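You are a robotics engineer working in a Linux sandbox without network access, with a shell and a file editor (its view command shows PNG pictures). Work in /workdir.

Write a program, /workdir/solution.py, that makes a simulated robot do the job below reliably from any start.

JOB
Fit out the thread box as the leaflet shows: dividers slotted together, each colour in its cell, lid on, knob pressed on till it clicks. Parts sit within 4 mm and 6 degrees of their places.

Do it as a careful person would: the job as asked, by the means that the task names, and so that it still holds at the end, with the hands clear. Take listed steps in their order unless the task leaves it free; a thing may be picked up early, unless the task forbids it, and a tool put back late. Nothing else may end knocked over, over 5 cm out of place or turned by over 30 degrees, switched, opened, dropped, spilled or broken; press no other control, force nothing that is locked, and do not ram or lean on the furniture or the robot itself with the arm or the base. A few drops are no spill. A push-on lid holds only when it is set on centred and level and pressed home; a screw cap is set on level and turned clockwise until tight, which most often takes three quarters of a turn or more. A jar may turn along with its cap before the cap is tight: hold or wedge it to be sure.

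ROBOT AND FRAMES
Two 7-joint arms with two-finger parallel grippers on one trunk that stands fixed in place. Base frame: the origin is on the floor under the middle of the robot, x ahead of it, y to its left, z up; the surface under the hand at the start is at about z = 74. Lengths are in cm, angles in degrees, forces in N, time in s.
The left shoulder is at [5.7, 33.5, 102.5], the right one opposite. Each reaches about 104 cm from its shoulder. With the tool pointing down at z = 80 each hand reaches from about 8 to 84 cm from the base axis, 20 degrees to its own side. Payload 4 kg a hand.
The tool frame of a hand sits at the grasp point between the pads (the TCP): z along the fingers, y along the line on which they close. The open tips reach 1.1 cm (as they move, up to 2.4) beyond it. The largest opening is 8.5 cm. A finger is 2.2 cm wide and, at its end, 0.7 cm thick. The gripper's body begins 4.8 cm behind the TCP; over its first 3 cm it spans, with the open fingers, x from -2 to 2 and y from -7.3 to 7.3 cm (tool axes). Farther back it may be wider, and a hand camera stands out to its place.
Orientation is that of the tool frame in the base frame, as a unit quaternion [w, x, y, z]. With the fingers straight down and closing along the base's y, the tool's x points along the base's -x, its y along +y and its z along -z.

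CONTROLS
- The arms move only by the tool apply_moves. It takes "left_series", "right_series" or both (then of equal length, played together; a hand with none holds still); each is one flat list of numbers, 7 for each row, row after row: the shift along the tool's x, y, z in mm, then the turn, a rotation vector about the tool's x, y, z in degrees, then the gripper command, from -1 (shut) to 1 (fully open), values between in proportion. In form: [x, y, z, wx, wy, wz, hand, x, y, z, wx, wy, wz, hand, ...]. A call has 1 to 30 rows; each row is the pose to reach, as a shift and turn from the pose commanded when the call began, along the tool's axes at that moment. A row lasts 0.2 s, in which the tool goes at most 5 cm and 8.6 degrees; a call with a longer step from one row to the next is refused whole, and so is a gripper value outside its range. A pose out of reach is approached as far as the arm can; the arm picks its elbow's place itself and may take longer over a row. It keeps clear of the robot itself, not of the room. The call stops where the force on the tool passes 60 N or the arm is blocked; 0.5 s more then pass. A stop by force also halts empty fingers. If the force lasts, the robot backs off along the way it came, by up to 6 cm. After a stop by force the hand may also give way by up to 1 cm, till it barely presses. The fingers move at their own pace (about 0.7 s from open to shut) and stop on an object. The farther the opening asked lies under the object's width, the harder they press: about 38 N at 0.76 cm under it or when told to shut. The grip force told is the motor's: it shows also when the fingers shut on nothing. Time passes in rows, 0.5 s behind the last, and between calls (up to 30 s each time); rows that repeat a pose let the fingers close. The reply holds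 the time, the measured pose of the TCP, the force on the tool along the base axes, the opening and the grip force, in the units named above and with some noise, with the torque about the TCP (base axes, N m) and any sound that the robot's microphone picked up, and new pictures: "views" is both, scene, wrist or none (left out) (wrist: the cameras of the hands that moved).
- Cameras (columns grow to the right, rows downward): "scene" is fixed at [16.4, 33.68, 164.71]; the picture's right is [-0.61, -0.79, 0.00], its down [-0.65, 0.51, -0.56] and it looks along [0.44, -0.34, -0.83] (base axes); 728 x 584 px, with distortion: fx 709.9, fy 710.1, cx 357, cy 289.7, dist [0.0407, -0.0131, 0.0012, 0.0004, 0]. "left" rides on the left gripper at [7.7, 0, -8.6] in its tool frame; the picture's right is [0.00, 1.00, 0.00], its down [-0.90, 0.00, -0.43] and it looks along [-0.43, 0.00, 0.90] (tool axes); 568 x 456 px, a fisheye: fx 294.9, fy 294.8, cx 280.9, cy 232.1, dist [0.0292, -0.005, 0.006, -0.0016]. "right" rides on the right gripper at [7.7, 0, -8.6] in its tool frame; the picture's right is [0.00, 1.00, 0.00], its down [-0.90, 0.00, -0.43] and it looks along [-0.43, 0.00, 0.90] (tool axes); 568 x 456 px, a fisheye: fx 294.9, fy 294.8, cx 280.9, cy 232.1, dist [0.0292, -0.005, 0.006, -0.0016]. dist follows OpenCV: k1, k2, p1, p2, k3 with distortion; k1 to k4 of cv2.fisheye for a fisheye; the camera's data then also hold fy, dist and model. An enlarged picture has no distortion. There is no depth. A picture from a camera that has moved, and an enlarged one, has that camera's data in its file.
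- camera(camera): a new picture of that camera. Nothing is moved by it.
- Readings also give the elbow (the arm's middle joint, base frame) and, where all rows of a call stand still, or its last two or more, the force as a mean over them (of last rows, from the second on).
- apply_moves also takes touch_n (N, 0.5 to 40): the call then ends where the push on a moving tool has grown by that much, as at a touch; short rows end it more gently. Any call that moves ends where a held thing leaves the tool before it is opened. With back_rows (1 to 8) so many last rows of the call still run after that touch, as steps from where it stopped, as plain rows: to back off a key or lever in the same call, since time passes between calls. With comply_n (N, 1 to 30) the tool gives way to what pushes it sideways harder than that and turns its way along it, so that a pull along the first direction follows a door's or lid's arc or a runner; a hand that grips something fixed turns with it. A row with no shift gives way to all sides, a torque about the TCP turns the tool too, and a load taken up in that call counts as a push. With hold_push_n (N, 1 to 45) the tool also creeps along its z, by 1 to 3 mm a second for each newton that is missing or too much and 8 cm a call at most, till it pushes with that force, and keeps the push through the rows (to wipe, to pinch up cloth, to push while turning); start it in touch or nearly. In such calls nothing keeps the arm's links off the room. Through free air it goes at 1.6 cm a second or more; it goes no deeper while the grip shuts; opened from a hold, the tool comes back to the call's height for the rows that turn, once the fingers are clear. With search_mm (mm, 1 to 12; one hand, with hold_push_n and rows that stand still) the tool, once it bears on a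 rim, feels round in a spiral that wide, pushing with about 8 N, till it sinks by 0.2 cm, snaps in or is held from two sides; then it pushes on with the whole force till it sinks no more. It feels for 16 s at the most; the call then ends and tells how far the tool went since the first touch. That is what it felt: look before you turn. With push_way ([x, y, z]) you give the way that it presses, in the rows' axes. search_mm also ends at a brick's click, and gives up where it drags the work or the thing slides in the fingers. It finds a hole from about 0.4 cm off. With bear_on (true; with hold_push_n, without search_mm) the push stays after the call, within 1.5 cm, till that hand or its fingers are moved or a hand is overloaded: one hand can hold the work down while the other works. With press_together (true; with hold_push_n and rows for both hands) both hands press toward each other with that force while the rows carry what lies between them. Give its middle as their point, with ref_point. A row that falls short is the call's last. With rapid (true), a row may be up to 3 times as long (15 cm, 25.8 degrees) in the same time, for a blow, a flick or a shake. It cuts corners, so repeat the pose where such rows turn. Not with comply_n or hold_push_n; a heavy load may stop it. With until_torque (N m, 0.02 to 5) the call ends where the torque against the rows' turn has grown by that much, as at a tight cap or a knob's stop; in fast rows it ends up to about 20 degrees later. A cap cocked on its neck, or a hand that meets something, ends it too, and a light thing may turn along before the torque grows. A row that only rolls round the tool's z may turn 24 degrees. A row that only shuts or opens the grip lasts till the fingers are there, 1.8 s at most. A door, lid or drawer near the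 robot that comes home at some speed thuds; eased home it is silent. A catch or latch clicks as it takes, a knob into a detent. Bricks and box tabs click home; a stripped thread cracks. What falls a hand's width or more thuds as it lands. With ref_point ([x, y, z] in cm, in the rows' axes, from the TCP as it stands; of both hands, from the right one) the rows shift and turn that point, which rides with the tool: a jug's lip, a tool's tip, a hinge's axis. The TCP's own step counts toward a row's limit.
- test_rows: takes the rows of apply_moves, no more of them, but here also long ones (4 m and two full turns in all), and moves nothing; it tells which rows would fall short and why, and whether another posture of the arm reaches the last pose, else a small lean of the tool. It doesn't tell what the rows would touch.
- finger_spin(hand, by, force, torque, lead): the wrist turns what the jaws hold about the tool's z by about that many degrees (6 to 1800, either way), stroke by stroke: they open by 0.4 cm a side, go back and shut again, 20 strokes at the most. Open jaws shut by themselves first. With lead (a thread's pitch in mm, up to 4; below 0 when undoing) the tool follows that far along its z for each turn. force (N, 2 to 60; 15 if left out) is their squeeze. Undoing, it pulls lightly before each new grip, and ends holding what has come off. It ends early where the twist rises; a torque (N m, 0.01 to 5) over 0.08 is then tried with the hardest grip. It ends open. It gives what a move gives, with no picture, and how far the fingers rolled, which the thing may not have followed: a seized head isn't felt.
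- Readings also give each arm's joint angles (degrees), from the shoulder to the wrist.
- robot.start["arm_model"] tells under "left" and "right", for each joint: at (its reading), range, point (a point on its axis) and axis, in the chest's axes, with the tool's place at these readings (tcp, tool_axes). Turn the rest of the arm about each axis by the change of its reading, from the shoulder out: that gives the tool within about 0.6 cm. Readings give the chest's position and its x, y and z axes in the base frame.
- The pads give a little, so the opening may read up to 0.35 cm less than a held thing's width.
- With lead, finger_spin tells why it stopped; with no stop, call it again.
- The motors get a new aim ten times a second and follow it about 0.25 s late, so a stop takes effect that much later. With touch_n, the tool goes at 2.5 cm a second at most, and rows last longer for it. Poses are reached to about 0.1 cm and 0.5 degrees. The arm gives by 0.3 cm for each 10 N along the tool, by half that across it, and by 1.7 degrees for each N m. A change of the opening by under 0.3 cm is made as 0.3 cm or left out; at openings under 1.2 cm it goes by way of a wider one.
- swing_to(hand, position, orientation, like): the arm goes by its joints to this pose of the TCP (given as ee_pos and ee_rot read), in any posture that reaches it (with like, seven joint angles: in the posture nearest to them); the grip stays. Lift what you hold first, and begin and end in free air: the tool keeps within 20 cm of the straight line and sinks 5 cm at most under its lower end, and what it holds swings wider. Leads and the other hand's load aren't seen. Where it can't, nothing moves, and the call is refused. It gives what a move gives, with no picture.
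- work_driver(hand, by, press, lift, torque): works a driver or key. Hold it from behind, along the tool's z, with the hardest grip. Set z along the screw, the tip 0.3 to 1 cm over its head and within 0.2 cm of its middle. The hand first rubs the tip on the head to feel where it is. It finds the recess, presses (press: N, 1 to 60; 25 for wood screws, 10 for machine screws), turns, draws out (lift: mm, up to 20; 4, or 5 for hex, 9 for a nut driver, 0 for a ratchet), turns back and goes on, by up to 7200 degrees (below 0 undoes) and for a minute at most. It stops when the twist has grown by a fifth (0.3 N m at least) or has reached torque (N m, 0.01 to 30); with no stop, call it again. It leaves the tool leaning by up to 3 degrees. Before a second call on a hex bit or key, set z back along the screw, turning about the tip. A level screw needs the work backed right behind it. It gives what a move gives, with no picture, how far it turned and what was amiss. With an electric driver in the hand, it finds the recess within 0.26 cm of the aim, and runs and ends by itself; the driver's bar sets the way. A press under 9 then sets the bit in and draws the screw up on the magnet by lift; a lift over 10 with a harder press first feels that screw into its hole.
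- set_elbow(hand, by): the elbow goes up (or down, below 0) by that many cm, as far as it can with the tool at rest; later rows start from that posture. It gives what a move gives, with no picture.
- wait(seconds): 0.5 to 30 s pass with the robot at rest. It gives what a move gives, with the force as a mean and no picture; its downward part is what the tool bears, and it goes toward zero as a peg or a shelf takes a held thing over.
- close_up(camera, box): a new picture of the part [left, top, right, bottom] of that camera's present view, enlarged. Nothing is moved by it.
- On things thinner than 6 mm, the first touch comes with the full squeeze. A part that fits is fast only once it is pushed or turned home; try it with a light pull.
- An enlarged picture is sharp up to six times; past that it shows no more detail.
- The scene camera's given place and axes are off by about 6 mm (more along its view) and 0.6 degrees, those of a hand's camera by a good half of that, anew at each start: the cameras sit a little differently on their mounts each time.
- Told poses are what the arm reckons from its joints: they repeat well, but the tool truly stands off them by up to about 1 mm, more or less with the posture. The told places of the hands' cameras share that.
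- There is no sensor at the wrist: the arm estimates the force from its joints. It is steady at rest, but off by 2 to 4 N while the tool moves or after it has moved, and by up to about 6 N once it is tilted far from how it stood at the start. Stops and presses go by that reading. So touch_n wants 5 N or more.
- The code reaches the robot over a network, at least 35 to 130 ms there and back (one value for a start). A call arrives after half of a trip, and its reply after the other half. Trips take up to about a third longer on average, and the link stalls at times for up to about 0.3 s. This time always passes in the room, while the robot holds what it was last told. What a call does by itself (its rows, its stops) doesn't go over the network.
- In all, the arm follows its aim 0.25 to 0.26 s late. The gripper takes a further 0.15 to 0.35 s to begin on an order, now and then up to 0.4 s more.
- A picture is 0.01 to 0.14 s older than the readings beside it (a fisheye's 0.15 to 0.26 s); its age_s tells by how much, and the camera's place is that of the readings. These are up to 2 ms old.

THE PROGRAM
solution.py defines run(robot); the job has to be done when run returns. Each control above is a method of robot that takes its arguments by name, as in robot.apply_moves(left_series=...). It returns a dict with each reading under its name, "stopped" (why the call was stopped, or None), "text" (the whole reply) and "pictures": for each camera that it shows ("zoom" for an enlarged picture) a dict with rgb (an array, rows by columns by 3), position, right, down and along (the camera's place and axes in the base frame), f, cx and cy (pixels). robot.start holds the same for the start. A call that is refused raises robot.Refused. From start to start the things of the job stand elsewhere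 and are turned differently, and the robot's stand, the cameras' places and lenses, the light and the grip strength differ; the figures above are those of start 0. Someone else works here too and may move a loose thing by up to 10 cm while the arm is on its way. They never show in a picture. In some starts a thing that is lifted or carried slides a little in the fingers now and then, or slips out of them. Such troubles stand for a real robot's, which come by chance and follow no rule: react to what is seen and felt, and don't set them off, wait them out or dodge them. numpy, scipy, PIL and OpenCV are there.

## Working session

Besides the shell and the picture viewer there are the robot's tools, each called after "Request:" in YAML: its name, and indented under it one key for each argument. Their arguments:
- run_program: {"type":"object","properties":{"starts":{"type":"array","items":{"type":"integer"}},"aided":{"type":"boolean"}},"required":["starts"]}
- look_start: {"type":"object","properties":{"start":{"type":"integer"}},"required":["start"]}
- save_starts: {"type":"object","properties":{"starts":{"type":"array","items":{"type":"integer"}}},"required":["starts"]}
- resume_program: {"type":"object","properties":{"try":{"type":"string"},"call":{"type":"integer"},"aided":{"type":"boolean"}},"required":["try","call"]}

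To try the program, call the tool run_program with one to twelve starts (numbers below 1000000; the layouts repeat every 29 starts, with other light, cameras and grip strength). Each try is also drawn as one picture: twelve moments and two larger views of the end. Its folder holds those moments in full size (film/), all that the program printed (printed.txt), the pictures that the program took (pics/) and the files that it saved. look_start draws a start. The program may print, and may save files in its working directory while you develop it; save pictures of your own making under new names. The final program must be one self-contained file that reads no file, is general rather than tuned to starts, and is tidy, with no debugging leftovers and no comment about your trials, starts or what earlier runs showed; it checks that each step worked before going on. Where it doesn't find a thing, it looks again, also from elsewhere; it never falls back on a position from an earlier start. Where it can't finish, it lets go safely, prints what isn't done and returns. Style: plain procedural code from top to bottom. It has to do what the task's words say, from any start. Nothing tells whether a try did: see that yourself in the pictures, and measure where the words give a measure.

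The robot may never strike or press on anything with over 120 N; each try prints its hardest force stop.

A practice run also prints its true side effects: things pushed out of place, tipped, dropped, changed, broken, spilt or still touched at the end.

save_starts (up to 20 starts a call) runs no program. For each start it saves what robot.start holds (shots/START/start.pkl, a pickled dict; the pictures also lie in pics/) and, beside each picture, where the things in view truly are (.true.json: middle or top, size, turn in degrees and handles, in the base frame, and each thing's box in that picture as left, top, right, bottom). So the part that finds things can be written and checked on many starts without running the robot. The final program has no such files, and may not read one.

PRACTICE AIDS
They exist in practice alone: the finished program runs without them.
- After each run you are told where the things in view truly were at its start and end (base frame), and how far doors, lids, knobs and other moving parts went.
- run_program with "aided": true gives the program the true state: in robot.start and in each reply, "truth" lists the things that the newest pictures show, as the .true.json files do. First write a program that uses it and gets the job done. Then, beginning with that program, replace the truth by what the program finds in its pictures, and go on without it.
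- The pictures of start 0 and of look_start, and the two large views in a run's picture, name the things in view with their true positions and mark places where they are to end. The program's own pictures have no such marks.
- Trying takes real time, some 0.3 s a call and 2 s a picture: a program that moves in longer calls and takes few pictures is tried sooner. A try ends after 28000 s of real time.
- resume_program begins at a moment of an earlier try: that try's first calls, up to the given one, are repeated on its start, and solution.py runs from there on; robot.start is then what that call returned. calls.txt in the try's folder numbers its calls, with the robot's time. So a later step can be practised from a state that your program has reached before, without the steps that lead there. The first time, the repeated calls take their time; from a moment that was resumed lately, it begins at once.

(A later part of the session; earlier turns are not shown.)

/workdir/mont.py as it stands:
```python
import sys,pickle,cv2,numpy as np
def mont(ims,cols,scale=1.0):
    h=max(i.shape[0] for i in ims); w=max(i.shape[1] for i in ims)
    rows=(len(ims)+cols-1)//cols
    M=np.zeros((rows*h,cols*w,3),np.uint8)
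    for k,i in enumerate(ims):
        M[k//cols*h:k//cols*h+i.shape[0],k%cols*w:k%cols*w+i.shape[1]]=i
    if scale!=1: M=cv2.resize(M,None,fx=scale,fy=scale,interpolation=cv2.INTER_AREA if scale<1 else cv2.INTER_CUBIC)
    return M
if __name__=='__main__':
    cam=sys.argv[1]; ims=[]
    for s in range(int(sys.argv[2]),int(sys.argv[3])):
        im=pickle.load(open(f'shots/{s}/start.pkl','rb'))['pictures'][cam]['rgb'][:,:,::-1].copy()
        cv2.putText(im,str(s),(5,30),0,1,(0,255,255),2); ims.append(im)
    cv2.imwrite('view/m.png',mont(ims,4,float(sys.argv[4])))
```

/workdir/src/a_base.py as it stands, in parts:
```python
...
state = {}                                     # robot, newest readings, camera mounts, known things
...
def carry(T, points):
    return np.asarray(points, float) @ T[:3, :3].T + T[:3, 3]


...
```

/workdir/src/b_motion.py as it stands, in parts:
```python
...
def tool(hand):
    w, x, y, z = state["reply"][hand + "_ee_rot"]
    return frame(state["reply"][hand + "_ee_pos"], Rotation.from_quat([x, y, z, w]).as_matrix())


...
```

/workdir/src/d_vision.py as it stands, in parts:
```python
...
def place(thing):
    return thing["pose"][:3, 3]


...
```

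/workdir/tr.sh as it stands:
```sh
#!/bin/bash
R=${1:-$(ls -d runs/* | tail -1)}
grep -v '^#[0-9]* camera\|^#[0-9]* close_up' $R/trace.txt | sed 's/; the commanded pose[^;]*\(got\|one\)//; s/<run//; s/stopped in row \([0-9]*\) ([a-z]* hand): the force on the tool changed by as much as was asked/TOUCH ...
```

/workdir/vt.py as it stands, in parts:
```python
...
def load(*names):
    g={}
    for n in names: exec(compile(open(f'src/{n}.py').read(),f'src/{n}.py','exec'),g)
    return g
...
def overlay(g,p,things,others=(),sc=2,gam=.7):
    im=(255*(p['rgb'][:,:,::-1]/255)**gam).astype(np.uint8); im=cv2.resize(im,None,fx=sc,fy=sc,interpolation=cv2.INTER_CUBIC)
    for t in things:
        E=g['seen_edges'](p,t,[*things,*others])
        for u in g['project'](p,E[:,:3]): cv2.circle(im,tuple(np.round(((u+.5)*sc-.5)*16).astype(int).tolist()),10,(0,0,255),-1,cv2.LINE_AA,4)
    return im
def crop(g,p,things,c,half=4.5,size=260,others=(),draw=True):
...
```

```bash
cd /workdir; tail -qn1 runs/017*/trace.txt; ./tr.sh runs/017_start0 | sed -n '18,140p' | cut -c1-230
```

```text
END 448 s
END 1057 s
END 810 s
END 977 s
     box [63.05 -8.01 76.8 ] y105.9 t0.0 | err[ 0.05 -0.01  0.  ] y-74.0 t0 ev0.45
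     lid [ 69.79 -36.39  78.27] y4.0 t0.2 | err[ 0.09 -0.09  0.07] y-86.0 t0 ev0.59
     red [53.26  9.41 77.5 ] y0.0 t0.0 | err[0.06 0.01 0.  ] y-90.0 t0 ev0.43
     orange [59.63 25.83 77.5 ] y0.0 t0.0 | err[0.03 0.03 0.  ] y0.0 t0 ev0.37
     yellow [55.02 34.33 77.5 ] y-0.0 t0.0 | err[0.02 0.03 0.  ] y-169.0 t0 ev0.38
     green [ 55.68 -38.1   77.5 ] y0.0 t0.0 | err[ 0.08 -0.1   0.  ] y-174.0 t0 ev0.38
     blue [65.32 34.03 77.5 ] y0.0 t0.0 | err[0.02 0.03 0.  ] y-30.0 t0 ev0.40
     purple [ 54.67 -28.13  77.5 ] y0.0 t0.0 | err[ 0.07 -0.03  0.  ] y-119.0 t0 ev0.42
     pink [63.35 19.9  77.5 ] y0.0 t0.0 | err[0.05 0.   0.  ] y-90.0 t0 ev0.37
     white [54.55 18.17 77.5 ] y0.0 t0.0 | err[0.05 0.07 0.  ] y87.0 t0 ev0.34
     black [52.53 27.43 77.5 ] y0.0 t0.0 | err[0.03 0.03 0.  ] y43.0 t0 ev0.36
     first lower divider [70.   23.28 76.4 ] y90.0 t0.0 | err[0.1  0.08 0.  ] y-90.0 t0 ev0.34
     second lower divider [73.79 23.27 76.4 ] y90.1 t0.0 | err[ 0.09  0.07 -0.  ] y-90.0 t0 ev0.37
     first upper divider [77.59 23.26 76.4 ] y-89.9 t180.0 | err[ 0.09  0.06 -0.  ] y-90.0 t180 ev0.35
     second upper divider [81.39 23.27 76.4 ] y-89.9 t180.0 | err[0.09 0.07 0.  ] y-90.0 t180 ev0.40
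     knob [ 51.82 -47.27  75.7 ] y-0.0 t0.0 | err[ 0.12 -0.07 -0.  ] y43.0 t0 ev0.40
#29 t98 travel<watch_box l n26  p[48.5, 11.47, 100.52] y120p-30r-0 F[-1.0, -0.5, -0.2] g8.51 q[-8, 14, -26, 108, -23, 39, -120]  
#30 t102 travel<look_from r n18  p[46.18, -21.68, 96.89] y98p1r8 F[-0.5, -2.1, 0.4] g8.51 q[-28, 26, -62, 104, 30, 59, 54]  
#31 t107 travel<look_from r n19  p[48.29, -12.35, 91.66] y-165p-15r-0 F[-0.1, -3.8, -0.4] g8.51 q[-17, 43, -74, 108, 60, 59, 115]  
   label []
   label [1.]
#33 t112 travel<watch_box r n22  p[48.48, -17.87, 94.85] y80p14r13 F[-0.4, -1.1, -0.2] g8.51 q[-30, 26, -61, 111, 29, 39, 37]  
#34 t116 travel<watch_box r n18  p[48.51, -22.63, 97.65] y-17p8r-23 F[0.3, -1.1, 0.3] g8.51 q[-36, 18, -46, 111, -7, 39, -21]  
#35 t121 travel<watch_box r n19  p[48.52, -27.51, 100.34] y-120p-30r0 F[0.4, -0.5, 0.6] g8.51 q[-32, 14, -24, 109, -29, 52, -93]  
PLAN first lower divider left cost 0.7 final True from first lower divider [70.   23.28 76.4 ] y90.0 t0.0 | err[0.1  0.08 0.  ] y-90.0 t0 OLD
#36 t124 set_opening<take l n4  p[48.51, 11.48, 100.5] y120p-30r-0 F[-0.7, -0.7, 0.0] g1.98 q[-8, 14, -26, 108, -23, 39, -120]  
#37 t129 travel<take l n19  p[58.98, 17.3, 93.05] y18p1r20 F[-0.3, -2.0, 0.1] g1.98 q[-19, 39, -43, 88, 12, 49, -40]  
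#38 t134 travel<take l n21  p[69.96, 23.38, 85.17] y-90p10r-0 F[-0.2, -0.7, 1.1] g1.98 q[-15, 66, -57, 54, 42, 76, 64]  
   refit [39] OK ev0.19 moved0.43 first lower divider [69.59 23.2  76.4 ] y90.6 t0.0 | err[-0.31  0.   -0.  ] y-90.0 t0
#40 t136 lower<take l n11 {'touch_n': 8} p[69.58, 23.35, 81.38] y-89p9r0 F[1.7, -0.2, 1.4] g1.98 q[-16, 68, -56, 56, 44, 72, 62]  
   refit [41] OK ev0.24 moved0.20 first lower divider [69.54 23.4  76.4 ] y91.1 t0.0 | err[-0.36  0.2  -0.  ] y-90.0 t0
#42 t137 take l n1  p[69.55, 23.62, 81.25] y-89p10r0 F[1.5, -0.1, 1.0] g1.98 q[-16, 68, -57, 57, 44, 72, 62]  
#43 t139 lower<take l n7 {'touch_n': 8} p[69.59, 23.5, 79.04] y-89p10r-0 F[-0.2, 0.1, 1.6] g1.98 q[-16, 70, -56, 58, 45, 69, 61]  
#44 t141 set_opening<take l n4  p[69.62, 23.51, 79.06] y-89p10r-0 F[2.2, -0.5, 0.6] g0.42 q[-16, 70, -56, 58, 45, 69, 61]  
#45 t143 rise<take l n7  p[69.52, 23.51, 87.02] y-89p10r-0 F[-0.4, 1.0, -1.3] g0.42 q[-15, 64, -57, 54, 41, 77, 63]  
#46 t146 travel<put l n11  p[65.63, -7.16, 87.1] y-74p10r-0 F[-0.2, -0.4, 0.2] g0.42 q[19, 68, -50, 38, 40, 77, 28]  
   refit [47, 48] OK ev0.39 moved0.09 box [62.96 -8.03 76.8 ] y-74.2 t0.0 | err[-0.04 -0.03  0.  ] y-74.0 t0
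   hold [47, 48] ev0.32>0.35 d[0.17 0.02 0.  ][ 0.12 -0.16  0.14] before  err[-0.03  0.09 -0.01] y-74.0 t0 after first lower divider [65.71 -7.48 84.52] y105.9 t0.3 | err[ 0.01 -0.08  0.02] y-74.0 t0
#49 t148 lower<put l n7 {'touch_n': 8} p[65.48, -6.97, 84.64] y-74p10r0 F[2.3, 0.6, 1.8] g0.42 q[18, 69, -49, 40, 40, 75, 28]  
#50 t152 lower<put l n13 {'touch_n': 12} p[65.52, -6.98, 80.43] y-74p10r-0 F[0.7, -0.4, 4.1] g0.42 q[17, 72, -50, 44, 43, 70, 26]  
#51 t154 set_opening<put l n4  p[65.52, -6.98, 80.32] y-74p10r0 F[0.9, 0.4, 0.4] g1.48 q[17, 72, -50, 43, 43, 70, 26]  
#52 t155 rise<put l n5  p[65.51, -6.91, 85.18] y-74p10r0 F[0.7, -0.6, -0.9] g1.48 q[18, 68, -50, 40, 41, 75, 28]  
   refit [53, 54] OK ev0.39 moved0.10 box [63.03 -7.97 76.8 ] y-74.1 t0.0 | err[0.03 0.03 0.  ] y-74.0 t0
   refit [53, 54] OK ev0.33 moved0.20 first lower divider [65.67 -7.42 77.8 ] y105.4 t0.0 | err[ 0.17 -0.22  0.  ] y-74.0 t0
PLAN second lower divider left cost 0.6 final True from second lower divider [73.79 23.27 76.4 ] y90.1 t0.0 | err[ 0.49 -0.03 -0.  ] y-90.0 t0
#55 t158 set_opening<take l n4  p[65.49, -6.91, 85.12] y-74p10r0 F[0.5, -0.7, -0.8] g2.01 q[18, 68, -50, 40, 41, 75, 28]  
#56 t161 travel<take l n11  p[73.81, 23.33, 85.05] y-90p5r0 F[-0.7, -0.1, 0.8] g2.01 q[-7, 70, -54, 37, 44, 84, 68]  
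   refit [57] OK ev0.27 moved0.58 second lower divider [73.34 22.9  76.4 ] y90.5 t0.0 | err[ 0.04 -0.4  -0.  ] y-90.0 t0
#58 t164 lower<take l n11 {'touch_n': 8} p[73.34, 22.99, 81.44] y-90p5r-0 F[1.0, -1.0, 0.1] g2.01 q[-8, 71, -52, 42, 45, 79, 65]  
   refit [59] OK ev0.30 moved0.62 second lower divider [73.33 23.52 76.4 ] y90.6 t0.0 | err[ 0.03  0.22 -0.  ] y-90.0 t0
#60 t165 take l n1  p[73.28, 23.58, 81.21] y-89p5r-0 F[0.1, -2.2, 0.9] g2.01 q[-8, 71, -52, 43, 45, 79, 65]  
#61 t167 lower<take l n7 {'touch_n': 8} p[73.3, 23.54, 78.99] y-89p5r-0 F[1.0, 0.0, 0.7] g2.01 q[-9, 73, -52, 44, 45, 76, 65]  
#62 t169 set_opening<take l n4  p[73.35, 23.58, 79.04] y-90p5r-0 F[0.8, -0.4, 0.0] g0.42 q[-9, 73, -52, 44, 45, 77, 66]  
#63 t171 rise<take l n7  p[73.37, 23.54, 87.01] y-90p5r-0 F[0.9, 1.6, -1.5] g0.42 q[-7, 68, -54, 38, 44, 86, 67]  
#64 t174 travel<put l n12  p[60.62, -8.66, 87.07] y-74p5r-0 F[0.6, 0.0, -0.4] g0.42 q[22, 65, -48, 43, 41, 79, 21]  
   refit [65, 66] OK ev0.41 moved0.08 box [62.95 -7.98 76.8 ] y-74.1 t0.0 | err[-0.05  0.02  0.  ] y-74.0 t0
   hold [65, 66] ev0.31>0.43 d[0.41 0.02 0.  ][0.12 0.04 0.19] before  err[-0.05  0.27 -0.05] y-74.0 t0 after second lower divider [60.75 -9.12 84.48] y106.1 t0.4 | err[ 0.05 -0.12 -0.02] y-74.0 t0
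#67 t176 lower<put l n7 {'touch_n': 8} p[60.2, -8.21, 84.67] y-74p5r0 F[1.6, 0.4, 1.2] g0.42 q[21, 66, -48, 46, 41, 76, 20]  
#68 t179 lower<put l n13 {'touch_n': 12} p[60.24, -8.35, 80.38] y-74p5r0 F[-0.3, 1.8, 3.2] g0.42 q[21, 69, -48, 49, 44, 72, 19]  
#69 t182 set_opening<put l n4  p[60.24, -8.34, 80.38] y-74p5r0 F[0.6, 0.3, -1.0] g1.48 q[21, 69, -48, 49, 44, 72, 19]  
#70 t183 rise<put l n4  p[60.23, -8.33, 84.96] y-74p5r0 F[0.0, -0.4, -1.8] g1.48 q[21, 66, -48, 46, 42, 77, 20]  
   refit [71, 72] OK ev0.39 moved0.06 box [62.94 -7.92 76.8 ] y-74.1 t0.0 | err[0.04 0.08 0.  ] y-74.0 t0
   refit [71, 72] OK ev0.33 moved0.09 second lower divider [60.39 -8.82 77.8 ] y105.6 t0.0 | err[ 0.09 -0.22  0.  ] y-74.0 t0
PLAN first upper divider left cost 1.8 final True from first upper divider [77.59 23.26 76.4 ] y-89.9 t180.0 | err[ 0.49 -0.04 -0.  ] y-90.0 t180
#73 t186 set_opening<take l n4  p[60.28, -8.28, 84.94] y-74p5r0 F[-1.1, -0.8, -1.4] g2.28 q[21, 66, -48, 46, 42, 77, 20]  
#74 t189 travel<take l n13  p[77.22, 23.44, 85.3] y-90p15r-4 F[-0.8, -0.9, 1.4] g2.28 q[-10, 73, -58, 33, 41, 81, 75]  
   refit [75] OK ev0.24 moved0.41 first upper divider [77.18 23.19 76.4 ] y-89.7 t180.0 | err[ 0.08 -0.11 -0.  ] y-90.0 t180
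#76 t192 lower<take l n11 {'touch_n': 8} p[76.9, 23.39, 81.35] y-90p15r-4 F[-0.2, -0.9, -0.6] g2.28 q[-12, 75, -57, 37, 42, 76, 74]  
   refit [77] OK ev0.34 moved0.26 first upper divider [77.09 23.44 76.4 ] y-89.5 t180.0 | err[-0.01  0.14 -0.  ] y-90.0 t180
#78 t193 take l n1  p[76.87, 23.7, 81.21] y-89p15r-4 F[0.8, -0.5, 0.7] g2.28 q[-13, 74, -57, 39, 42, 74, 73]  
#79 t195 lower<take l n7 {'touch_n': 8} p[76.75, 23.65, 79.02] y-90p15r-4 F[-0.8, 0.5, 0.5] g2.28 q[-12, 76, -57, 40, 42, 73, 73]  
#80 t197 set_opening<take l n4  p[76.76, 23.6, 79.0] y-90p15r-4 F[-0.1, 0.1, 0.4] g0.42 q[-12, 76, -57, 40, 42, 73, 73]  
#81 t199 rise<take l n7  p[76.7, 23.59, 87.03] y-90p15r-4 F[0.2, -0.3, -1.7] g0.42 q[-11, 71, -59, 34, 41, 82, 74]  
#82 t204 travel<put l n23  p[63.59, -10.59, 86.95] y16p15r-0 F[-0.9, -0.5, 0.2] g0.42 q[35, 64, -26, 38, 38, 76, -70]  
   refit [83, 84] OK ev0.36 moved0.04 box [62.93 -7.96 76.8 ] y-74.2 t0.0 | err[0.03 0.04 0.  ] y-74.0 t0
   hold [83, 84] ev0.26>0.29 d[0.27 0.   0.17][ 0.3  -0.02  0.18] before  err[-0.02  0.07 -0.04] y16.0 t180 after first upper divider [ 64.07 -10.45  84.26] y15.8 t179.5 | err[ 0.27  0.15 -0.14] y16.0 t180
#85 t207 lower<put l n7 {'touch_n': 8} p[63.2, -10.7, 84.86] y16p15r0 F[-0.5, -1.4, 1.0] g0.42 q[35, 64, -26, 42, 38, 72, -72]  
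#86 t210 lower<put l n13 {'touch_n': 12} p[63.31, -10.74, 80.79] y16p16r1 F[1.8, 1.2, 6.2] g0.42 q[35, 65, -24, 46, 39, 66, -75]  
#87 t212 rise<travel l n6  p[63.29, -10.74, 86.72] y16p15r1 F[0.8, 0.4, -5.4] g0.42 q[35, 63, -27, 42, 38, 74, -72]  
#88 t213 travel<put l n2  p[63.2, -10.57, 87.11] y16p15r0 F[1.0, -0.5, -3.7] g0.42 q[35, 63, -27, 40, 38, 75, -71]  
   refit [89, 90] FAILED ev0.06 moved0.00 box [62.93 -7.96 76.8 ] y-74.2 t0.0 | err[ 0.23  0.14 -5.8 ] y-75.0 t4
SETBACK the box is no longer where it was
#91 t217 travel<survey l n17  p[44.03, 31.06, 101.9] y0p0r0 F[0.8, -1.0, -5.5] g0.42 q[-34, 17, -47, 97, 13, 71, -17]  
#92 t223 travel<survey r n27  p[44.01, -31.01, 102.01] y-0p-0r-0 F[0.5, -0.7, -0.8] g8.51 q[-28, 15, -39, 97, 10, 71, -13]  
#93 t226 travel<survey r n15  p[55.61, -23.56, 95.38] y80p-0r-0 F[-1.9, -1.7, -0.3] g8.51 q[-17, 41, -51, 81, 32, 74, 44]  
#95 t231 travel<survey r n19  p[35.64, -14.09, 90.96] y0p25r-0 F[1.2, -2.8, -1.0] g8.51 q[25, 10, -27, 134, 52, 31, -95]  
#97 t233 travel<survey r n8  p[57.9, -13.13, 92.91] y20p25r-0 F[0.4, -1.8, -0.1] g8.51 q[-6, 31, -39, 103, 40, 32, -36]  
#99 t236 travel<survey r n9  p[63.61, -36.04, 93.05] y0p25r-0 F[0.7, -0.4, -0.3] g8.51 q[-28, 33, -36, 98, 34, 34, -25]  
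#101 t238 travel<survey r n9  p[39.69, -41.85, 92.91] y0p25r0 F[0.4, -2.0, -1.5] g8.51 q[-90, 12, -74, 135, 12, 18, 8]  
#103 t243 travel<survey r n18  p[53.67, -30.99, 93.74] y-75p15r0 F[-2.5, -2.2, -0.9] g8.51 q[-5, 30, -25, 92, 30, 64, -107]  
#105 t247 travel<survey r n17  p[43.98, -31.11, 101.95] y0p0r-0 F[0.5, -1.5, 0.2] g8.51 q[-37, 18, -52, 97, 15, 71, -18]  
   refit [94, 96, 98] FAILED ev0.00 moved0.00 box [62.93 -7.96 76.8 ] y-74.2 t0.0 | err[ 20.13 -41.26 -19.3 ] y-88.0 t14
SETBACK the box is not to be seen
#106 t252 travel<survey r n15  p[61.7, -16.56, 96.33] y80p-0r-0 F[-0.7, -1.7, 0.2] g8.51 q[-6, 52, -58, 61, 43, 87, 38]  
#108 t256 travel<survey r n19  p[41.67, -7.12, 92.04] y0p25r-0 F[1.9, -2.6, 0.0] g8.51 q[21, 21, -35, 118, 53, 40, -93]  
#110 t259 travel<survey r n8  p[63.82, -6.17, 93.89] y20p25r0 F[0.9, -2.5, -1.5] g8.51 q[1, 42, -45, 85, 49, 46, -42]  
#112 t261 travel<survey r n9  p[69.77, -28.97, 93.96] y0p25r-0 F[-0.3, -1.3, -0.4] g8.51 q[-19, 41, -42, 84, 44, 44, -36]  heard: thud
#114 t264 travel<survey r n9  p[45.64, -34.88, 93.96] y-0p25r0 F[1.5, -3.1, -1.0] g8.51 q[-54, 13, -58, 128, 30, 23, -26]  
#116 t268 travel<survey r n18  p[59.58, -24.02, 94.7] y-75p15r-0 F[-1.8, -2.0, 0.4] g8.51 q[4, 39, -26, 75, 32, 74, -110]  
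#118 t272 travel<survey r n16  p[44.02, -30.98, 102.07] y-0p-0r-0 F[-0.7, -0.8, -1.1] g8.51 q[-39, 20, -56, 97, 17, 73, -21]  
   refit [107, 109, 111] FAILED ev-0.00 moved0.00 box [62.93 -7.96 76.8 ] y-74.2 t0.0 | err[ 21.33 -39.56  -3.  ] y-87.0 t21
SETBACK the box is not to be seen
#119 t277 travel<survey r n15  p[58.65, -19.54, 99.35] y80p-0r0 F[-1.6, -1.6, 0.4] g8.51 q[-14, 48, -65, 67, 43, 88, 37]  
#121 t282 travel<survey r n19  p[38.63, -10.06, 95.03] y0p25r-0 F[0.2, -2.4, 0.1] g8.51 q[10, 14, -45, 122, 46, 42, -87]  
#123 t284 travel<survey r n8  p[60.86, -9.22, 96.92] y20p25r-0 F[0.5, -2.1, 0.0] g8.51 q[-6, 36, -50, 90, 46, 47, -40]  
#125 t287 travel<survey r n9  p[66.71, -32.06, 96.99] y-0p25r0 F[0.4, -0.5, -0.8] g8.51 q[-28, 36, -48, 88, 43, 46, -34]  
#127 t289 travel<survey r n9  p[42.58, -37.99, 96.93] y0p25r-0 F[0.0, -3.0, -1.4] g8.51 q[-93, 11, -88, 128, 17, 27, -6]  
#129 t294 travel<survey r n18  p[56.68, -26.89, 97.67] y-75p15r0 F[-1.8, -2.3, -1.0] g8.51 q[-3, 34, -33, 80, 34, 76, -110]  
#131 t298 travel<survey r n17  p[44.04, -31.04, 101.96] y0p-0r0 F[-0.4, -0.8, -0.9] g8.51 q[-43, 23, -64, 97, 22, 74, -25]  
   refit [120, 122, 124] FAILED ev0.01 moved0.00 box [62.93 -7.96 76.8 ] y-74.2 t0.0 | err[ 21.33 -39.56  -3.  ] y-87.0 t21
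SETBACK the box is not to be seen
#132 t303 travel<survey r n15  p[55.71, -23.64, 95.51] y80p-0r0 F[-1.9, -1.9, 0.2] g8.51 q[-24, 50, -71, 81, 47, 82, 33]  
#134 t307 travel<survey r n19  p[35.65, -14.01, 91.02] y0p25r-0 F[1.1, -2.0, -0.2] g8.51 q[7, 13, -48, 134, 58, 35, -101]  
#136 t310 travel<survey r n8  p[57.88, -13.2, 92.86] y20p25r0 F[0.5, -2.0, -0.9] g8.51 q[-14, 36, -54, 102, 55, 40, -47]  
#138 t312 travel<survey r n9  p[63.58, -35.97, 93.05] y0p25r0 F[0.2, -1.2, -1.3] g8.51 q[-36, 38, -52, 98, 50, 40, -37]  
#140 t315 travel<survey r n9  p[39.63, -41.96, 92.9] y0p25r-0 F[1.5, -1.1, -0.4] g8.51 q[-94, 20, -85, 135, 38, 22, -19]  
#142 t319 travel<survey r n18  p[53.65, -30.93, 93.63] y-75p15r0 F[-1.7, -1.6, -0.6] g8.51 q[-11, 33, -36, 92, 37, 67, -112]  
#144 t323 travel<survey r n17  p[44.09, -31.02, 101.97] y-0p0r0 F[0.6, -1.7, -0.5] g8.51 q[-45, 26, -70, 97, 25, 75, -30]  
   refit [133, 135, 137] FAILED ev0.00 moved0.00 box [62.93 -7.96 76.8 ] y-74.2 t0.0 | err[ 21.33 -39.56  -3.  ] y-87.0 t21
SETBACK the box is not to be seen
#145 t328 travel<survey r n15  p[61.54, -16.52, 96.45] y80p0r0 F[-1.0, -1.3, 0.5] g8.51 q[-9, 56, -70, 61, 52, 91, 34]  
#147 t332 travel<survey r n19  p[41.64, -7.05, 92.13] y0p25r-0 F[2.6, -3.0, -0.3] g8.51 q[10, 26, -51, 117, 60, 48, -98]  
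#149 t335 travel<survey r n8  p[63.85, -6.23, 93.84] y20p25r-0 F[-0.1, -1.6, -0.2] g8.51 q[-4, 46, -56, 85, 58, 52, -47]  
```

```bash
cd /workdir; f() { ./tr.sh runs/017_start$1 | sed 's/ q\[[^]]*\]//; s/first /1/g; s/second /2/g; s/ divider//g; s/{.touch_n.: \([0-9]*\)}/T\1/' ; }; f 19 | grep -v 'survey\|^     \|set_opening\|watch_box\|refit.*OK.*box\|take l n1' | sed -n '1,75p' | cut -c1-200
```

```text
#1 t8 swing l n0  p[44.02, 31.04, 101.97] y-0p0r0 F[1.2, -0.9, -0.4] g8.51  
#2 t17 swing r n0  p[44.0, -30.99, 102.07] y0p0r-0 F[0.3, 2.7, -0.7] g8.51  
STOCK [] missing; wall -60.53147289742097
#30 t105 travel<look_from r n16  p[50.11, -19.65, 97.01] y87p0r7 F[0.7, 1.3, 0.1] g8.51  
#31 t109 travel<look_from r n18  p[56.85, -7.6, 91.71] y180p-16r0 F[1.4, 2.1, -0.7] g8.51  
   label []
   label [1.2]
PLAN 1lower left cost 2.5 final True from 1lower [74.97 23.29 76.4 ] y90.0 t0.0 | err[0.07 0.09 0.  ] y-90.0 t0 OLD
#38 t135 travel<take l n21  p[74.85, 23.78, 85.11] y-90p40r0 F[-0.9, -0.6, 1.5] g2.0  
   refit [39] OK ev0.30 moved0.46 1lower [74.51 23.22 76.4 ] y90.4 t0.0 | err[-0.39  0.02 -0.  ] y-90.0 t0
   refit [41] OK ev0.36 moved0.81 1lower [74.54 22.41 76.4 ] y90.6 t0.0 | err[-0.36 -0.79 -0.  ] y-90.0 t0
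#43 t141 lower<take l n7 T8 p[74.48, 22.88, 78.73] y-89p40r0 F[0.1, -0.4, 0.6] g2.0  
#45 t146 rise<take l n7  p[74.46, 22.96, 86.97] y-89p40r0 F[0.4, -0.3, 0.0] g0.4  
#46 t148 travel<put l n10  p[74.85, -5.64, 86.78] y-87p40r-0 F[-1.2, -0.8, -1.1] g0.4  
   hold [47, 48] ev0.20>0.38 d[-0.66  0.01 -0.61][ 0.46 -0.18 -0.46] before  err[-0.02 -0.87 -0.15] y-87.0 t0 after 1lower [74.83 -5.27 84.39] y93.4 t0.1 | err[-0.07  0.03 -0.11] y-87.0 t0
#49 t150 lower<put l n7 T8 p[74.7, -6.64, 84.41] y-87p40r0 F[-1.2, 0.5, 1.0] g0.4  
#50 t154 lower<put l n13 T12 p[74.73, -6.58, 80.11] y-88p40r0 F[0.6, 0.2, 1.1] g0.4  
#52 t157 rise<put l n5  p[74.74, -6.55, 85.19] y-88p40r-0 F[0.8, -0.8, -0.7] g1.48  
   refit [53, 54] OK ev0.35 moved0.09 1lower [74.76 -6.26 77.8 ] y92.6 t0.0 | err[0.06 0.04 0.  ] y-87.0 t0
PLAN 2lower left cost 1.7 final True from 2lower [78.76 23.29 76.41] y90.0 t0.0 | err[0.46 0.09 0.01] y-90.0 t0
   refit [58] OK ev0.32 moved0.79 2lower [78.11 22.83 76.4 ] y88.1 t0.0 | err[-0.19 -0.37 -0.  ] y-90.0 t0
   refit [60] OK ev0.25 moved0.28 2lower [78.03 23.09 76.4 ] y87.8 t0.0 | err[-0.27 -0.11 -0.  ] y-90.0 t0
#62 t174 lower<take l n7 T8 p[77.45, 23.42, 78.85] y87p-25r8 F[0.3, 0.0, -0.1] g2.59  
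#64 t178 rise<take l n7  p[77.46, 23.45, 86.96] y87p-25r8 F[-0.1, -0.2, 0.0] g0.4  
#65 t181 travel<put l n11  p[69.24, -6.26, 86.73] y93p-25r0 F[0.4, 0.3, -0.3] g0.4  
   hold [66, 67] ev0.44>0.46 d[ 0.17 -0.02  0.01][0.15 0.06 0.09] before  err[-0.04 -0.11 -0.01] y-87.0 t0 after 2lower [69.24 -6.46 84.1 ] y93.0 t0.0 | err[-0.06  0.04 -0.1 ] y-87.0 t0
#68 t184 lower<put l n6 T8 p[69.38, -6.17, 84.74] y93p-25r0 F[0.3, -0.1, -0.4] g0.4  
#69 t187 lower<put l n13 T12 p[69.28, -6.23, 80.38] y93p-25r0 F[-0.4, 0.3, 1.3] g0.4  
#71 t190 rise<put l n5  p[69.29, -6.31, 85.26] y93p-25r0 F[-0.2, -0.1, -0.8] g1.48  
   refit [72, 73] OK ev0.30 moved0.09 2lower [69.34 -6.41 77.8 ] y92.7 t0.0 | err[ 0.04 -0.01  0.  ] y-87.0 t0
PLAN 1upper left cost 3.4 final True from 1upper [82.57 23.27 76.42] y-90.0 t180.0 | err[0.87 0.17 0.02] y-91.0 t180
   refit [77] OK ev0.23 moved0.42 1upper [82.28 22.97 76.4 ] y-90.4 t180.0 | err[ 0.58 -0.13 -0.  ] y-91.0 t180
   refit [79] OK ev0.34 moved0.50 1upper [81.78 23.05 76.4 ] y-91.2 t180.0 | err[ 0.08 -0.05 -0.  ] y-91.0 t180
#81 t208 lower<take l n7 T8 p[80.77, 23.32, 78.83] y-91p24r-12 F[-0.7, -0.3, -0.5] g2.88  
#83 t212 rise<take l n7  p[80.8, 23.35, 86.96] y-91p24r-12 F[0.0, -0.7, -1.0] g0.4  
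#84 t217 travel<put l n23  p[71.91, -9.05, 87.0] y3p25r0 F[-0.8, -0.1, -1.3] g0.4  
   hold [85, 86] ev0.25>0.30 d[-0.13 -0.01 -0.1 ][ 0.49  0.06 -0.2 ] before  err[ 0.06 -0.04 -0.04] y3.0 t180 after 1upper [72.1  -9.04 84.5 ] y3.4 t179.8 | err[-0.1  -0.04 -0.  ] y3.0 t180
#87 t219 lower<put l n7 T8 p[72.06, -8.97, 84.55] y3p25r0 F[0.0, -1.0, -1.0] g0.4  
#88 t223 lower<put l n13 T12 p[71.9, -9.08, 80.32] y2p25r0 F[-1.0, -1.1, 3.2] g0.4  
#90 t228 rise<put l n5  p[71.89, -9.09, 85.3] y2p25r0 F[-0.6, -1.0, -0.8] g1.48  
   refit [91, 92] OK ev0.32 moved0.74 1upper [71.68 -9.57 78.2 ] y2.3 t178.8 | err[-0.52 -0.47  0.4 ] y2.0 t180
PLAN 1upper right cost 0.8 final True from 1upper [71.68 -9.57 78.2 ] y2.3 t178.8 | err[-0.52 -0.47  0.4 ] y2.0 t180 OLD
#96 t245 travel<take r n26  p[71.59, -9.54, 85.08] y2p5r-0 F[0.9, 3.0, -0.7] g1.96  
   refit [97] OK ev0.36 moved0.46 1upper [71.23 -9.58 78.21] y2.0 t179.3 | err[-0.97 -0.48  0.41] y2.0 t180
#98 t247 lower<take r n6 T8 p[71.2, -9.59, 83.25] y2p5r-0 F[1.4, 3.2, -0.9] g1.96  
   refit [99] OK ev0.37 moved0.37 1upper [70.86 -9.53 78.27] y2.0 t179.4 | err[-1.34 -0.43  0.47] y2.0 t180
#100 t248 take r n1  p[70.8, -9.61, 83.13] y2p5r-1 F[0.6, 2.9, -0.3] g1.96  
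#101 t250 lower<take r n7 T8 p[70.82, -9.51, 80.82] y2p5r-1 F[1.0, 2.6, 0.1] g1.96  
#103 t254 rise<take r n6  p[70.77, -9.5, 86.59] y2p5r-1 F[0.1, 2.0, -1.3] g0.0 stopped in row 6 (right hand): the held thing left the tool 
SETBACK the 1upper slipped out of the fingers
STOCK ['1upper'] missing; wall -60.53147289742097
SETBACK the 1upper is not to be seen
STOCK [] missing; wall -60.53147289742097
PLAN 2upper left cost 4.3 final True from 2upper [85.55 23.16 76.4 ] y-91.2 t180.0 | err[ 0.15  0.06 -0.  ] y-91.0 t180 OLD
#161 t424 travel<take l n21  p[84.32, 23.3, 85.66] y-91p15r-16 F[0.1, -0.6, -0.2] g3.17  
   refit [162] OK ev0.37 moved0.11 2upper [85.48 23.08 76.4 ] y-91.1 t180.0 | err[ 0.08 -0.02 -0.  ] y-91.0 t180
   refit [164] OK ev0.42 moved0.01 2upper [85.48 23.06 76.4 ] y-91.3 t180.0 | err[ 0.08 -0.04 -0.  ] y-91.0 t180
#166 t430 lower<take l n7 T8 p[84.31, 23.34, 78.86] y-91p14r-16 F[0.4, -1.3, 0.1] g3.17  
#168 t435 rise<take l n7  p[84.24, 23.33, 86.87] y-91p14r-16 F[-0.1, 0.0, -1.5] g0.4  
#169 t439 travel<put l n20  p[71.75, -3.96, 87.0] y2p15r-0 F[-0.3, -0.8, -1.3] g0.4  
   hold [170, 171] ev0.31>0.37 d[-0.07 -0.   -0.08][-0.54  0.24 -0.38] before  err[-0.13 -0.05  0.01] y2.0 t180 after 2upper [71.88 -3.95 84.46] y2.2 t179.3 | err[-0.22 -0.05  0.06] y2.0 t180
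#172 t442 lower<put l n7 T8 p[71.83, -3.99, 84.55] y3p15r-1 F[-0.8, -0.3, -0.8] g0.4  
#173 t445 lower<put l n13 T12 p[71.88, -4.07, 80.77] y2p14r-0 F[-0.8, 0.2, 6.0] g0.4  
#174 t447 rise<travel l n6  p[71.8, -4.07, 86.57] y2p14r-1 F[-0.2, 0.2, -0.8] g0.4  
#175 t448 travel<put l n2  p[71.88, -4.03, 86.85] y2p14r-0 F[-0.2, -0.8, -2.4] g0.4  
   hold [176, 177] ev0.27>0.39 d[ 0.07  0.02 -0.05][-0.02  4.26 -0.14] before  err[-0.22 -0.01  0.01] y2.0 t176 after 2upper [72.04 -4.02 84.38] y2.1 t176.0 | err[-0.16 -0.02  0.08] y2.0 t176
#178 t449 rise<travel l n1  p[71.89, -4.01, 87.43] y2p14r-0 F[-0.1, -0.6, -1.9] g0.4  
#179 t452 travel<put l n17  p[71.8, -3.9, 87.52] y-48p5r-7 F[0.4, -0.8, -1.7] g0.4  
#180 t453 travel<put l n26  p[71.58, -3.81, 87.59] y-57p4r-6 F[0.7, -1.5, -1.1] g0.4  
   hold [181, 182] ev0.36>0.39 d[ 0.11 -0.01 -0.01][-0.31 -0.25  0.38] before  err[-0.07 -0.02  0.05] y-57.0 t171 after 2upper [71.7  -3.51 85.16] y-56.6 t171.3 | err[-0.   -0.01  0.06] y-57.0 t171
#183 t457 travel<put l n12  p[72.13, -3.94, 86.89] y2p11r-1 F[-0.6, 0.2, -2.1] g0.4  
   hold [184, 185] ev0.30>0.33 d[-0.11  0.02 -0.08][ 0.28  0.38 -0.21] before  err[-0.07 -0.01  0.04] y2.0 t179 after 2upper [72.12 -3.93 84.5 ] y1.9 t179.5 | err[-0.18 -0.03  0.1 ] y2.0 t179
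#186 t459 travel<put l n17  p[71.88, -3.87, 87.2] y-25p7r-4 F[-0.4, -0.6, -1.5] g0.4  
#187 t460 travel<put l n14  p[71.72, -3.74, 87.29] y-33p6r-4 F[0.4, 0.7, -1.1] g0.4  
#188 t462 travel<put l n14  p[71.56, -3.68, 87.43] y-41p5r-4 F[0.4, 0.5, -2.6] g0.4  
```

```bash
cd /workdir; for s in 5 11; do grep -h -B2 'upper arm on' runs/017_start$s/trace.txt | grep '^#' | cut -c1-150 | head -12; grep 'wall' runs/017_start$s/trace.txt | head -1; done
```

```text
#327 t602 set_opening<open_wide r n4  p[69.22, -7.24, 85.85] y28p14r1 F[2.1, -0.5, 1.3] g8.51 q[6, 56, -38, 64, 39, 57, -16]  
#328 t606 travel<look_from r n15  p[52.7, -42.42, 87.94] y59p1r1 F[-0.1, 1.4, 0.5] g8.51 q[-42, 42, -50, 95, 36, 59, 40] stopped in row 15 (right hand
#357 t670 travel<watch_box l n26  p[49.69, 17.98, 100.43] y120p-30r-0 F[1.4, 0.5, -1.9] g8.51 q[-25, 16, -34, 108, -22, 43, -113]  hardest press of ba
#358 t673 travel<look_from r n11  p[50.62, -43.79, 92.03] y51p-1r2 F[-0.4, -1.9, -1.1] g8.51 q[-47, 38, -57, 96, 38, 64, 31] stopped in row 10 (right 
#387 t737 travel<watch_box l n27  p[49.8, 18.03, 100.34] y120p-30r0 F[0.7, -0.4, -1.4] g8.51 q[-26, 16, -36, 108, -20, 42, -114]  hardest press of bas
#388 t741 travel<look_from r n12  p[50.51, -43.78, 91.63] y52p-0r2 F[0.3, -0.1, 1.6] g8.51 q[-47, 38, -56, 96, 36, 64, 33] stopped in row 11 (right ha
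#417 t805 travel<watch_box l n26  p[49.79, 18.0, 100.49] y120p-30r0 F[0.3, -1.4, -0.9] g8.51 q[-32, 18, -44, 108, -17, 41, -117]  hardest press of bas
#418 t808 travel<look_from r n12  p[49.55, -42.13, 93.43] y44p-1r3 F[0.7, 0.0, -0.9] g8.51 q[-48, 38, -61, 97, 38, 67, 21] stopped in row 9 (right han
#447 t872 travel<watch_box l n26  p[49.73, 18.04, 100.4] y120p-30r-0 F[0.7, -0.5, -1.4] g8.51 q[-34, 19, -47, 107, -14, 42, -120]  hardest press of ba
#448 t875 travel<look_from r n12  p[48.94, -40.74, 94.48] y39p-0r2 F[-1.4, -1.8, 1.2] g8.51 q[-49, 37, -65, 97, 38, 69, 14] stopped in row 9 (right ha
#477 t938 travel<watch_box l n26  p[49.78, 17.94, 100.34] y120p-30r-0 F[0.9, -0.6, -1.0] g8.51 q[-36, 19, -49, 107, -13, 41, -121]  hardest press of b
#478 t941 travel<look_from r n11  p[49.06, -41.11, 94.2] y40p-0r2 F[0.5, -2.3, -0.8] g8.51 q[-49, 37, -64, 97, 38, 68, 15] stopped in row 8 (right han
STOCK [] missing; wall -58.032518433739696
#368 t754 set_opening<take r n4  p[70.31, 0.14, 85.8] y58p15r-1 F[-2.8, -1.4, -1.1] g4.96 q[8, 67, -52, 46, 42, 68, 16]  
#369 t756 travel<take r n13  p[58.23, -28.3, 85.37] y35p15r-0 F[-2.1, -2.0, -2.2] g4.96 q[-31, 45, -50, 100, 41, 41, -1] stopped in row 11 (right hand
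#400 t827 set_opening<take r n4  p[44.09, -31.01, 102.09] y-0p-0r-0 F[-2.9, -1.3, -0.9] g5.06 q[-43, 23, -63, 96, 21, 74, -25]  stops so far: 1
#401 t830 travel<take r n12  p[49.3, -32.33, 96.35] y20p6r-1 F[-2.2, -2.1, -2.5] g5.06 q[-43, 30, -61, 100, 29, 61, -7] stopped in row 7 (right hand):
#432 t899 set_opening<take r n4  p[44.0, -31.08, 102.02] y0p0r0 F[-1.6, -1.3, -1.3] g5.06 q[-44, 24, -67, 97, 23, 74, -27]  hardest press of base, tru
#433 t902 travel<take r n12  p[48.47, -32.02, 97.35] y17p6r-0 F[-2.9, -2.1, -2.5] g5.06 q[-43, 30, -64, 100, 29, 63, -12] stopped in row 6 (right hand
STOCK [] missing; wall -45.63968685970568
```

```bash
cd /workdir; ls runs/017_start19/pics | head -8; cat >> vt.py <<'EOF'
ALL=('a_base','b_motion','c_shapes','d_vision','e_find','f_plan','g_look','h_job')
_R={}
def rec_of(run):
    if run not in _R: _R[run]=pickle.load(open(f'runs/{run}/rec.pkl','rb'))
    return _R[run]
def at(g,run,*ns):
    """restore the state at the first of these pictures and return them"""
    R=rec_of(run); P=[]; files=sorted(glob.glob(f'runs/{run}/pics/*.png')); files=[f for f in files if not f.split('/')[-1].startswith('000')]
    for n in ns[::-1]:
        i,r=next((i,r) for i,r in enumerate(R['rec']) if r['n']==n)
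        g['state'].update(pickle.loads(r['state']),reply=r['reply'],ground=R['ground'])
        assert r['hand'] in files[i],(files[i],r['hand'])
        p=g['picture_from'](dict(r['data'],rgb=cv2.imread(files[i])[:,:,::-1].copy()),r['hand']); p['truth']=r['reply'].get('truth'); p['n']=n; P.insert(0,p)
    return P
def true_thing(g,P,name,near):
    k=g['kind_of'](name); off={'box':2.8,'lid':3.6}.get(k,0)
    C=[v for p in P for v in p['truth'] or [] if (name+' reel'==v['name'] if k=='reel' else k in v['name'] and not(k=='lid' and 'knob' in v['name']))]
    v=min(C,key=lambda v:np.linalg.norm(near-v['centre']))
    return dict(kind=k,pose=g['frame'](np.array(v['centre'])-[0,0,off],g['turn']((0,0,v['yaw']))@g['turn']((v['tilt'],0,0))))
EOF
cat > w1.py <<'EOF'
from vt import *
g=load(*ALL); globals().update(g)
ims=[]
for run,n,name in [('017_start19',39,'first lower divider'),('017_start19',41,'first lower divider'),('017_start0',39,'first lower divider'),('017_start19',97,'first upper divider')]:
    P=at(g,run,n); t=true_thing(g,P,name,place(state['things'][name])); oth=[v for k,v in state['things'].items() if k!=name]
    im=overlay(g,P[0],[t] if len(sys.argv)>1 else [],oth,sc=2); ims.append(im[:, 340:790])
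cv2.imwrite('view/m.png',np.hstack(ims))
EOF
python3 w1.py
```

```text
000_left.json
000_left.png
000_right.json
000_right.png
000_scene.json
000_scene.png
006_left.json
006_left.png
```

View /workdir/view/m.png

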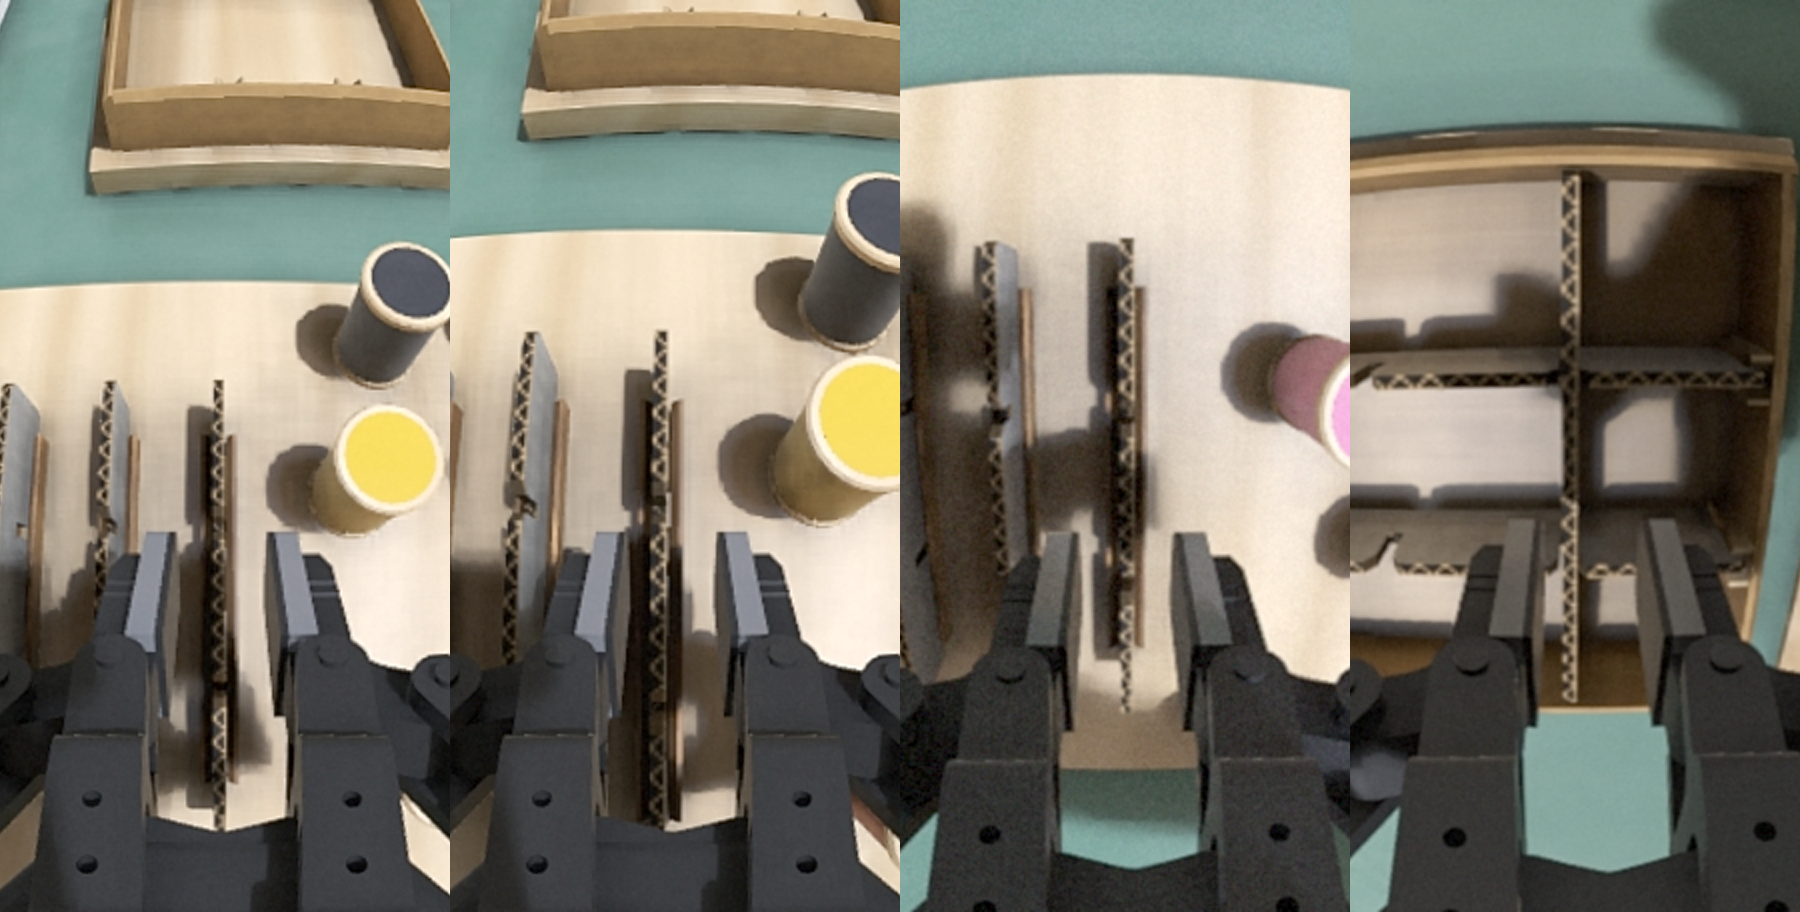

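```bash
cd /workdir; cat > w2.py <<'EOF'
from vt import *
g=load(*ALL); globals().update(g)
ims=[]
for run,ns,name in [('017_start0',(83,84),'first upper divider'),('017_start19',(170,171),'second upper divider')]:
    P=at(g,run,*ns); t=true_thing(g,P,name,place(state['things'][name])); oth=[v for k,v in state['things'].items() if k not in(name,'box')]
    b=true_thing(g,P,'box',place(state['things']['box']))
    T=tool('left'); e=max([carry(t['pose'],(s*7.5,0,-1.8)) for s in(1,-1)],key=lambda p:p@T[:3,0])
    ims.append(np.hstack([crop(g,P[0],[t],e,2.2,440,oth+[b]),crop(g,P[0],[t],place(t),9,440,oth+[b],draw=False),crop(g,P[1],[t,b],place(t)-3*Z,11,440,oth),crop(g,P[1],[t,b],place(t)-3*Z,11,440,oth,draw=False)]))
cv2.imwrite('view/m.png',np.vstack(ims))
EOF
python3 w2.py
```

```text
(no output)
```

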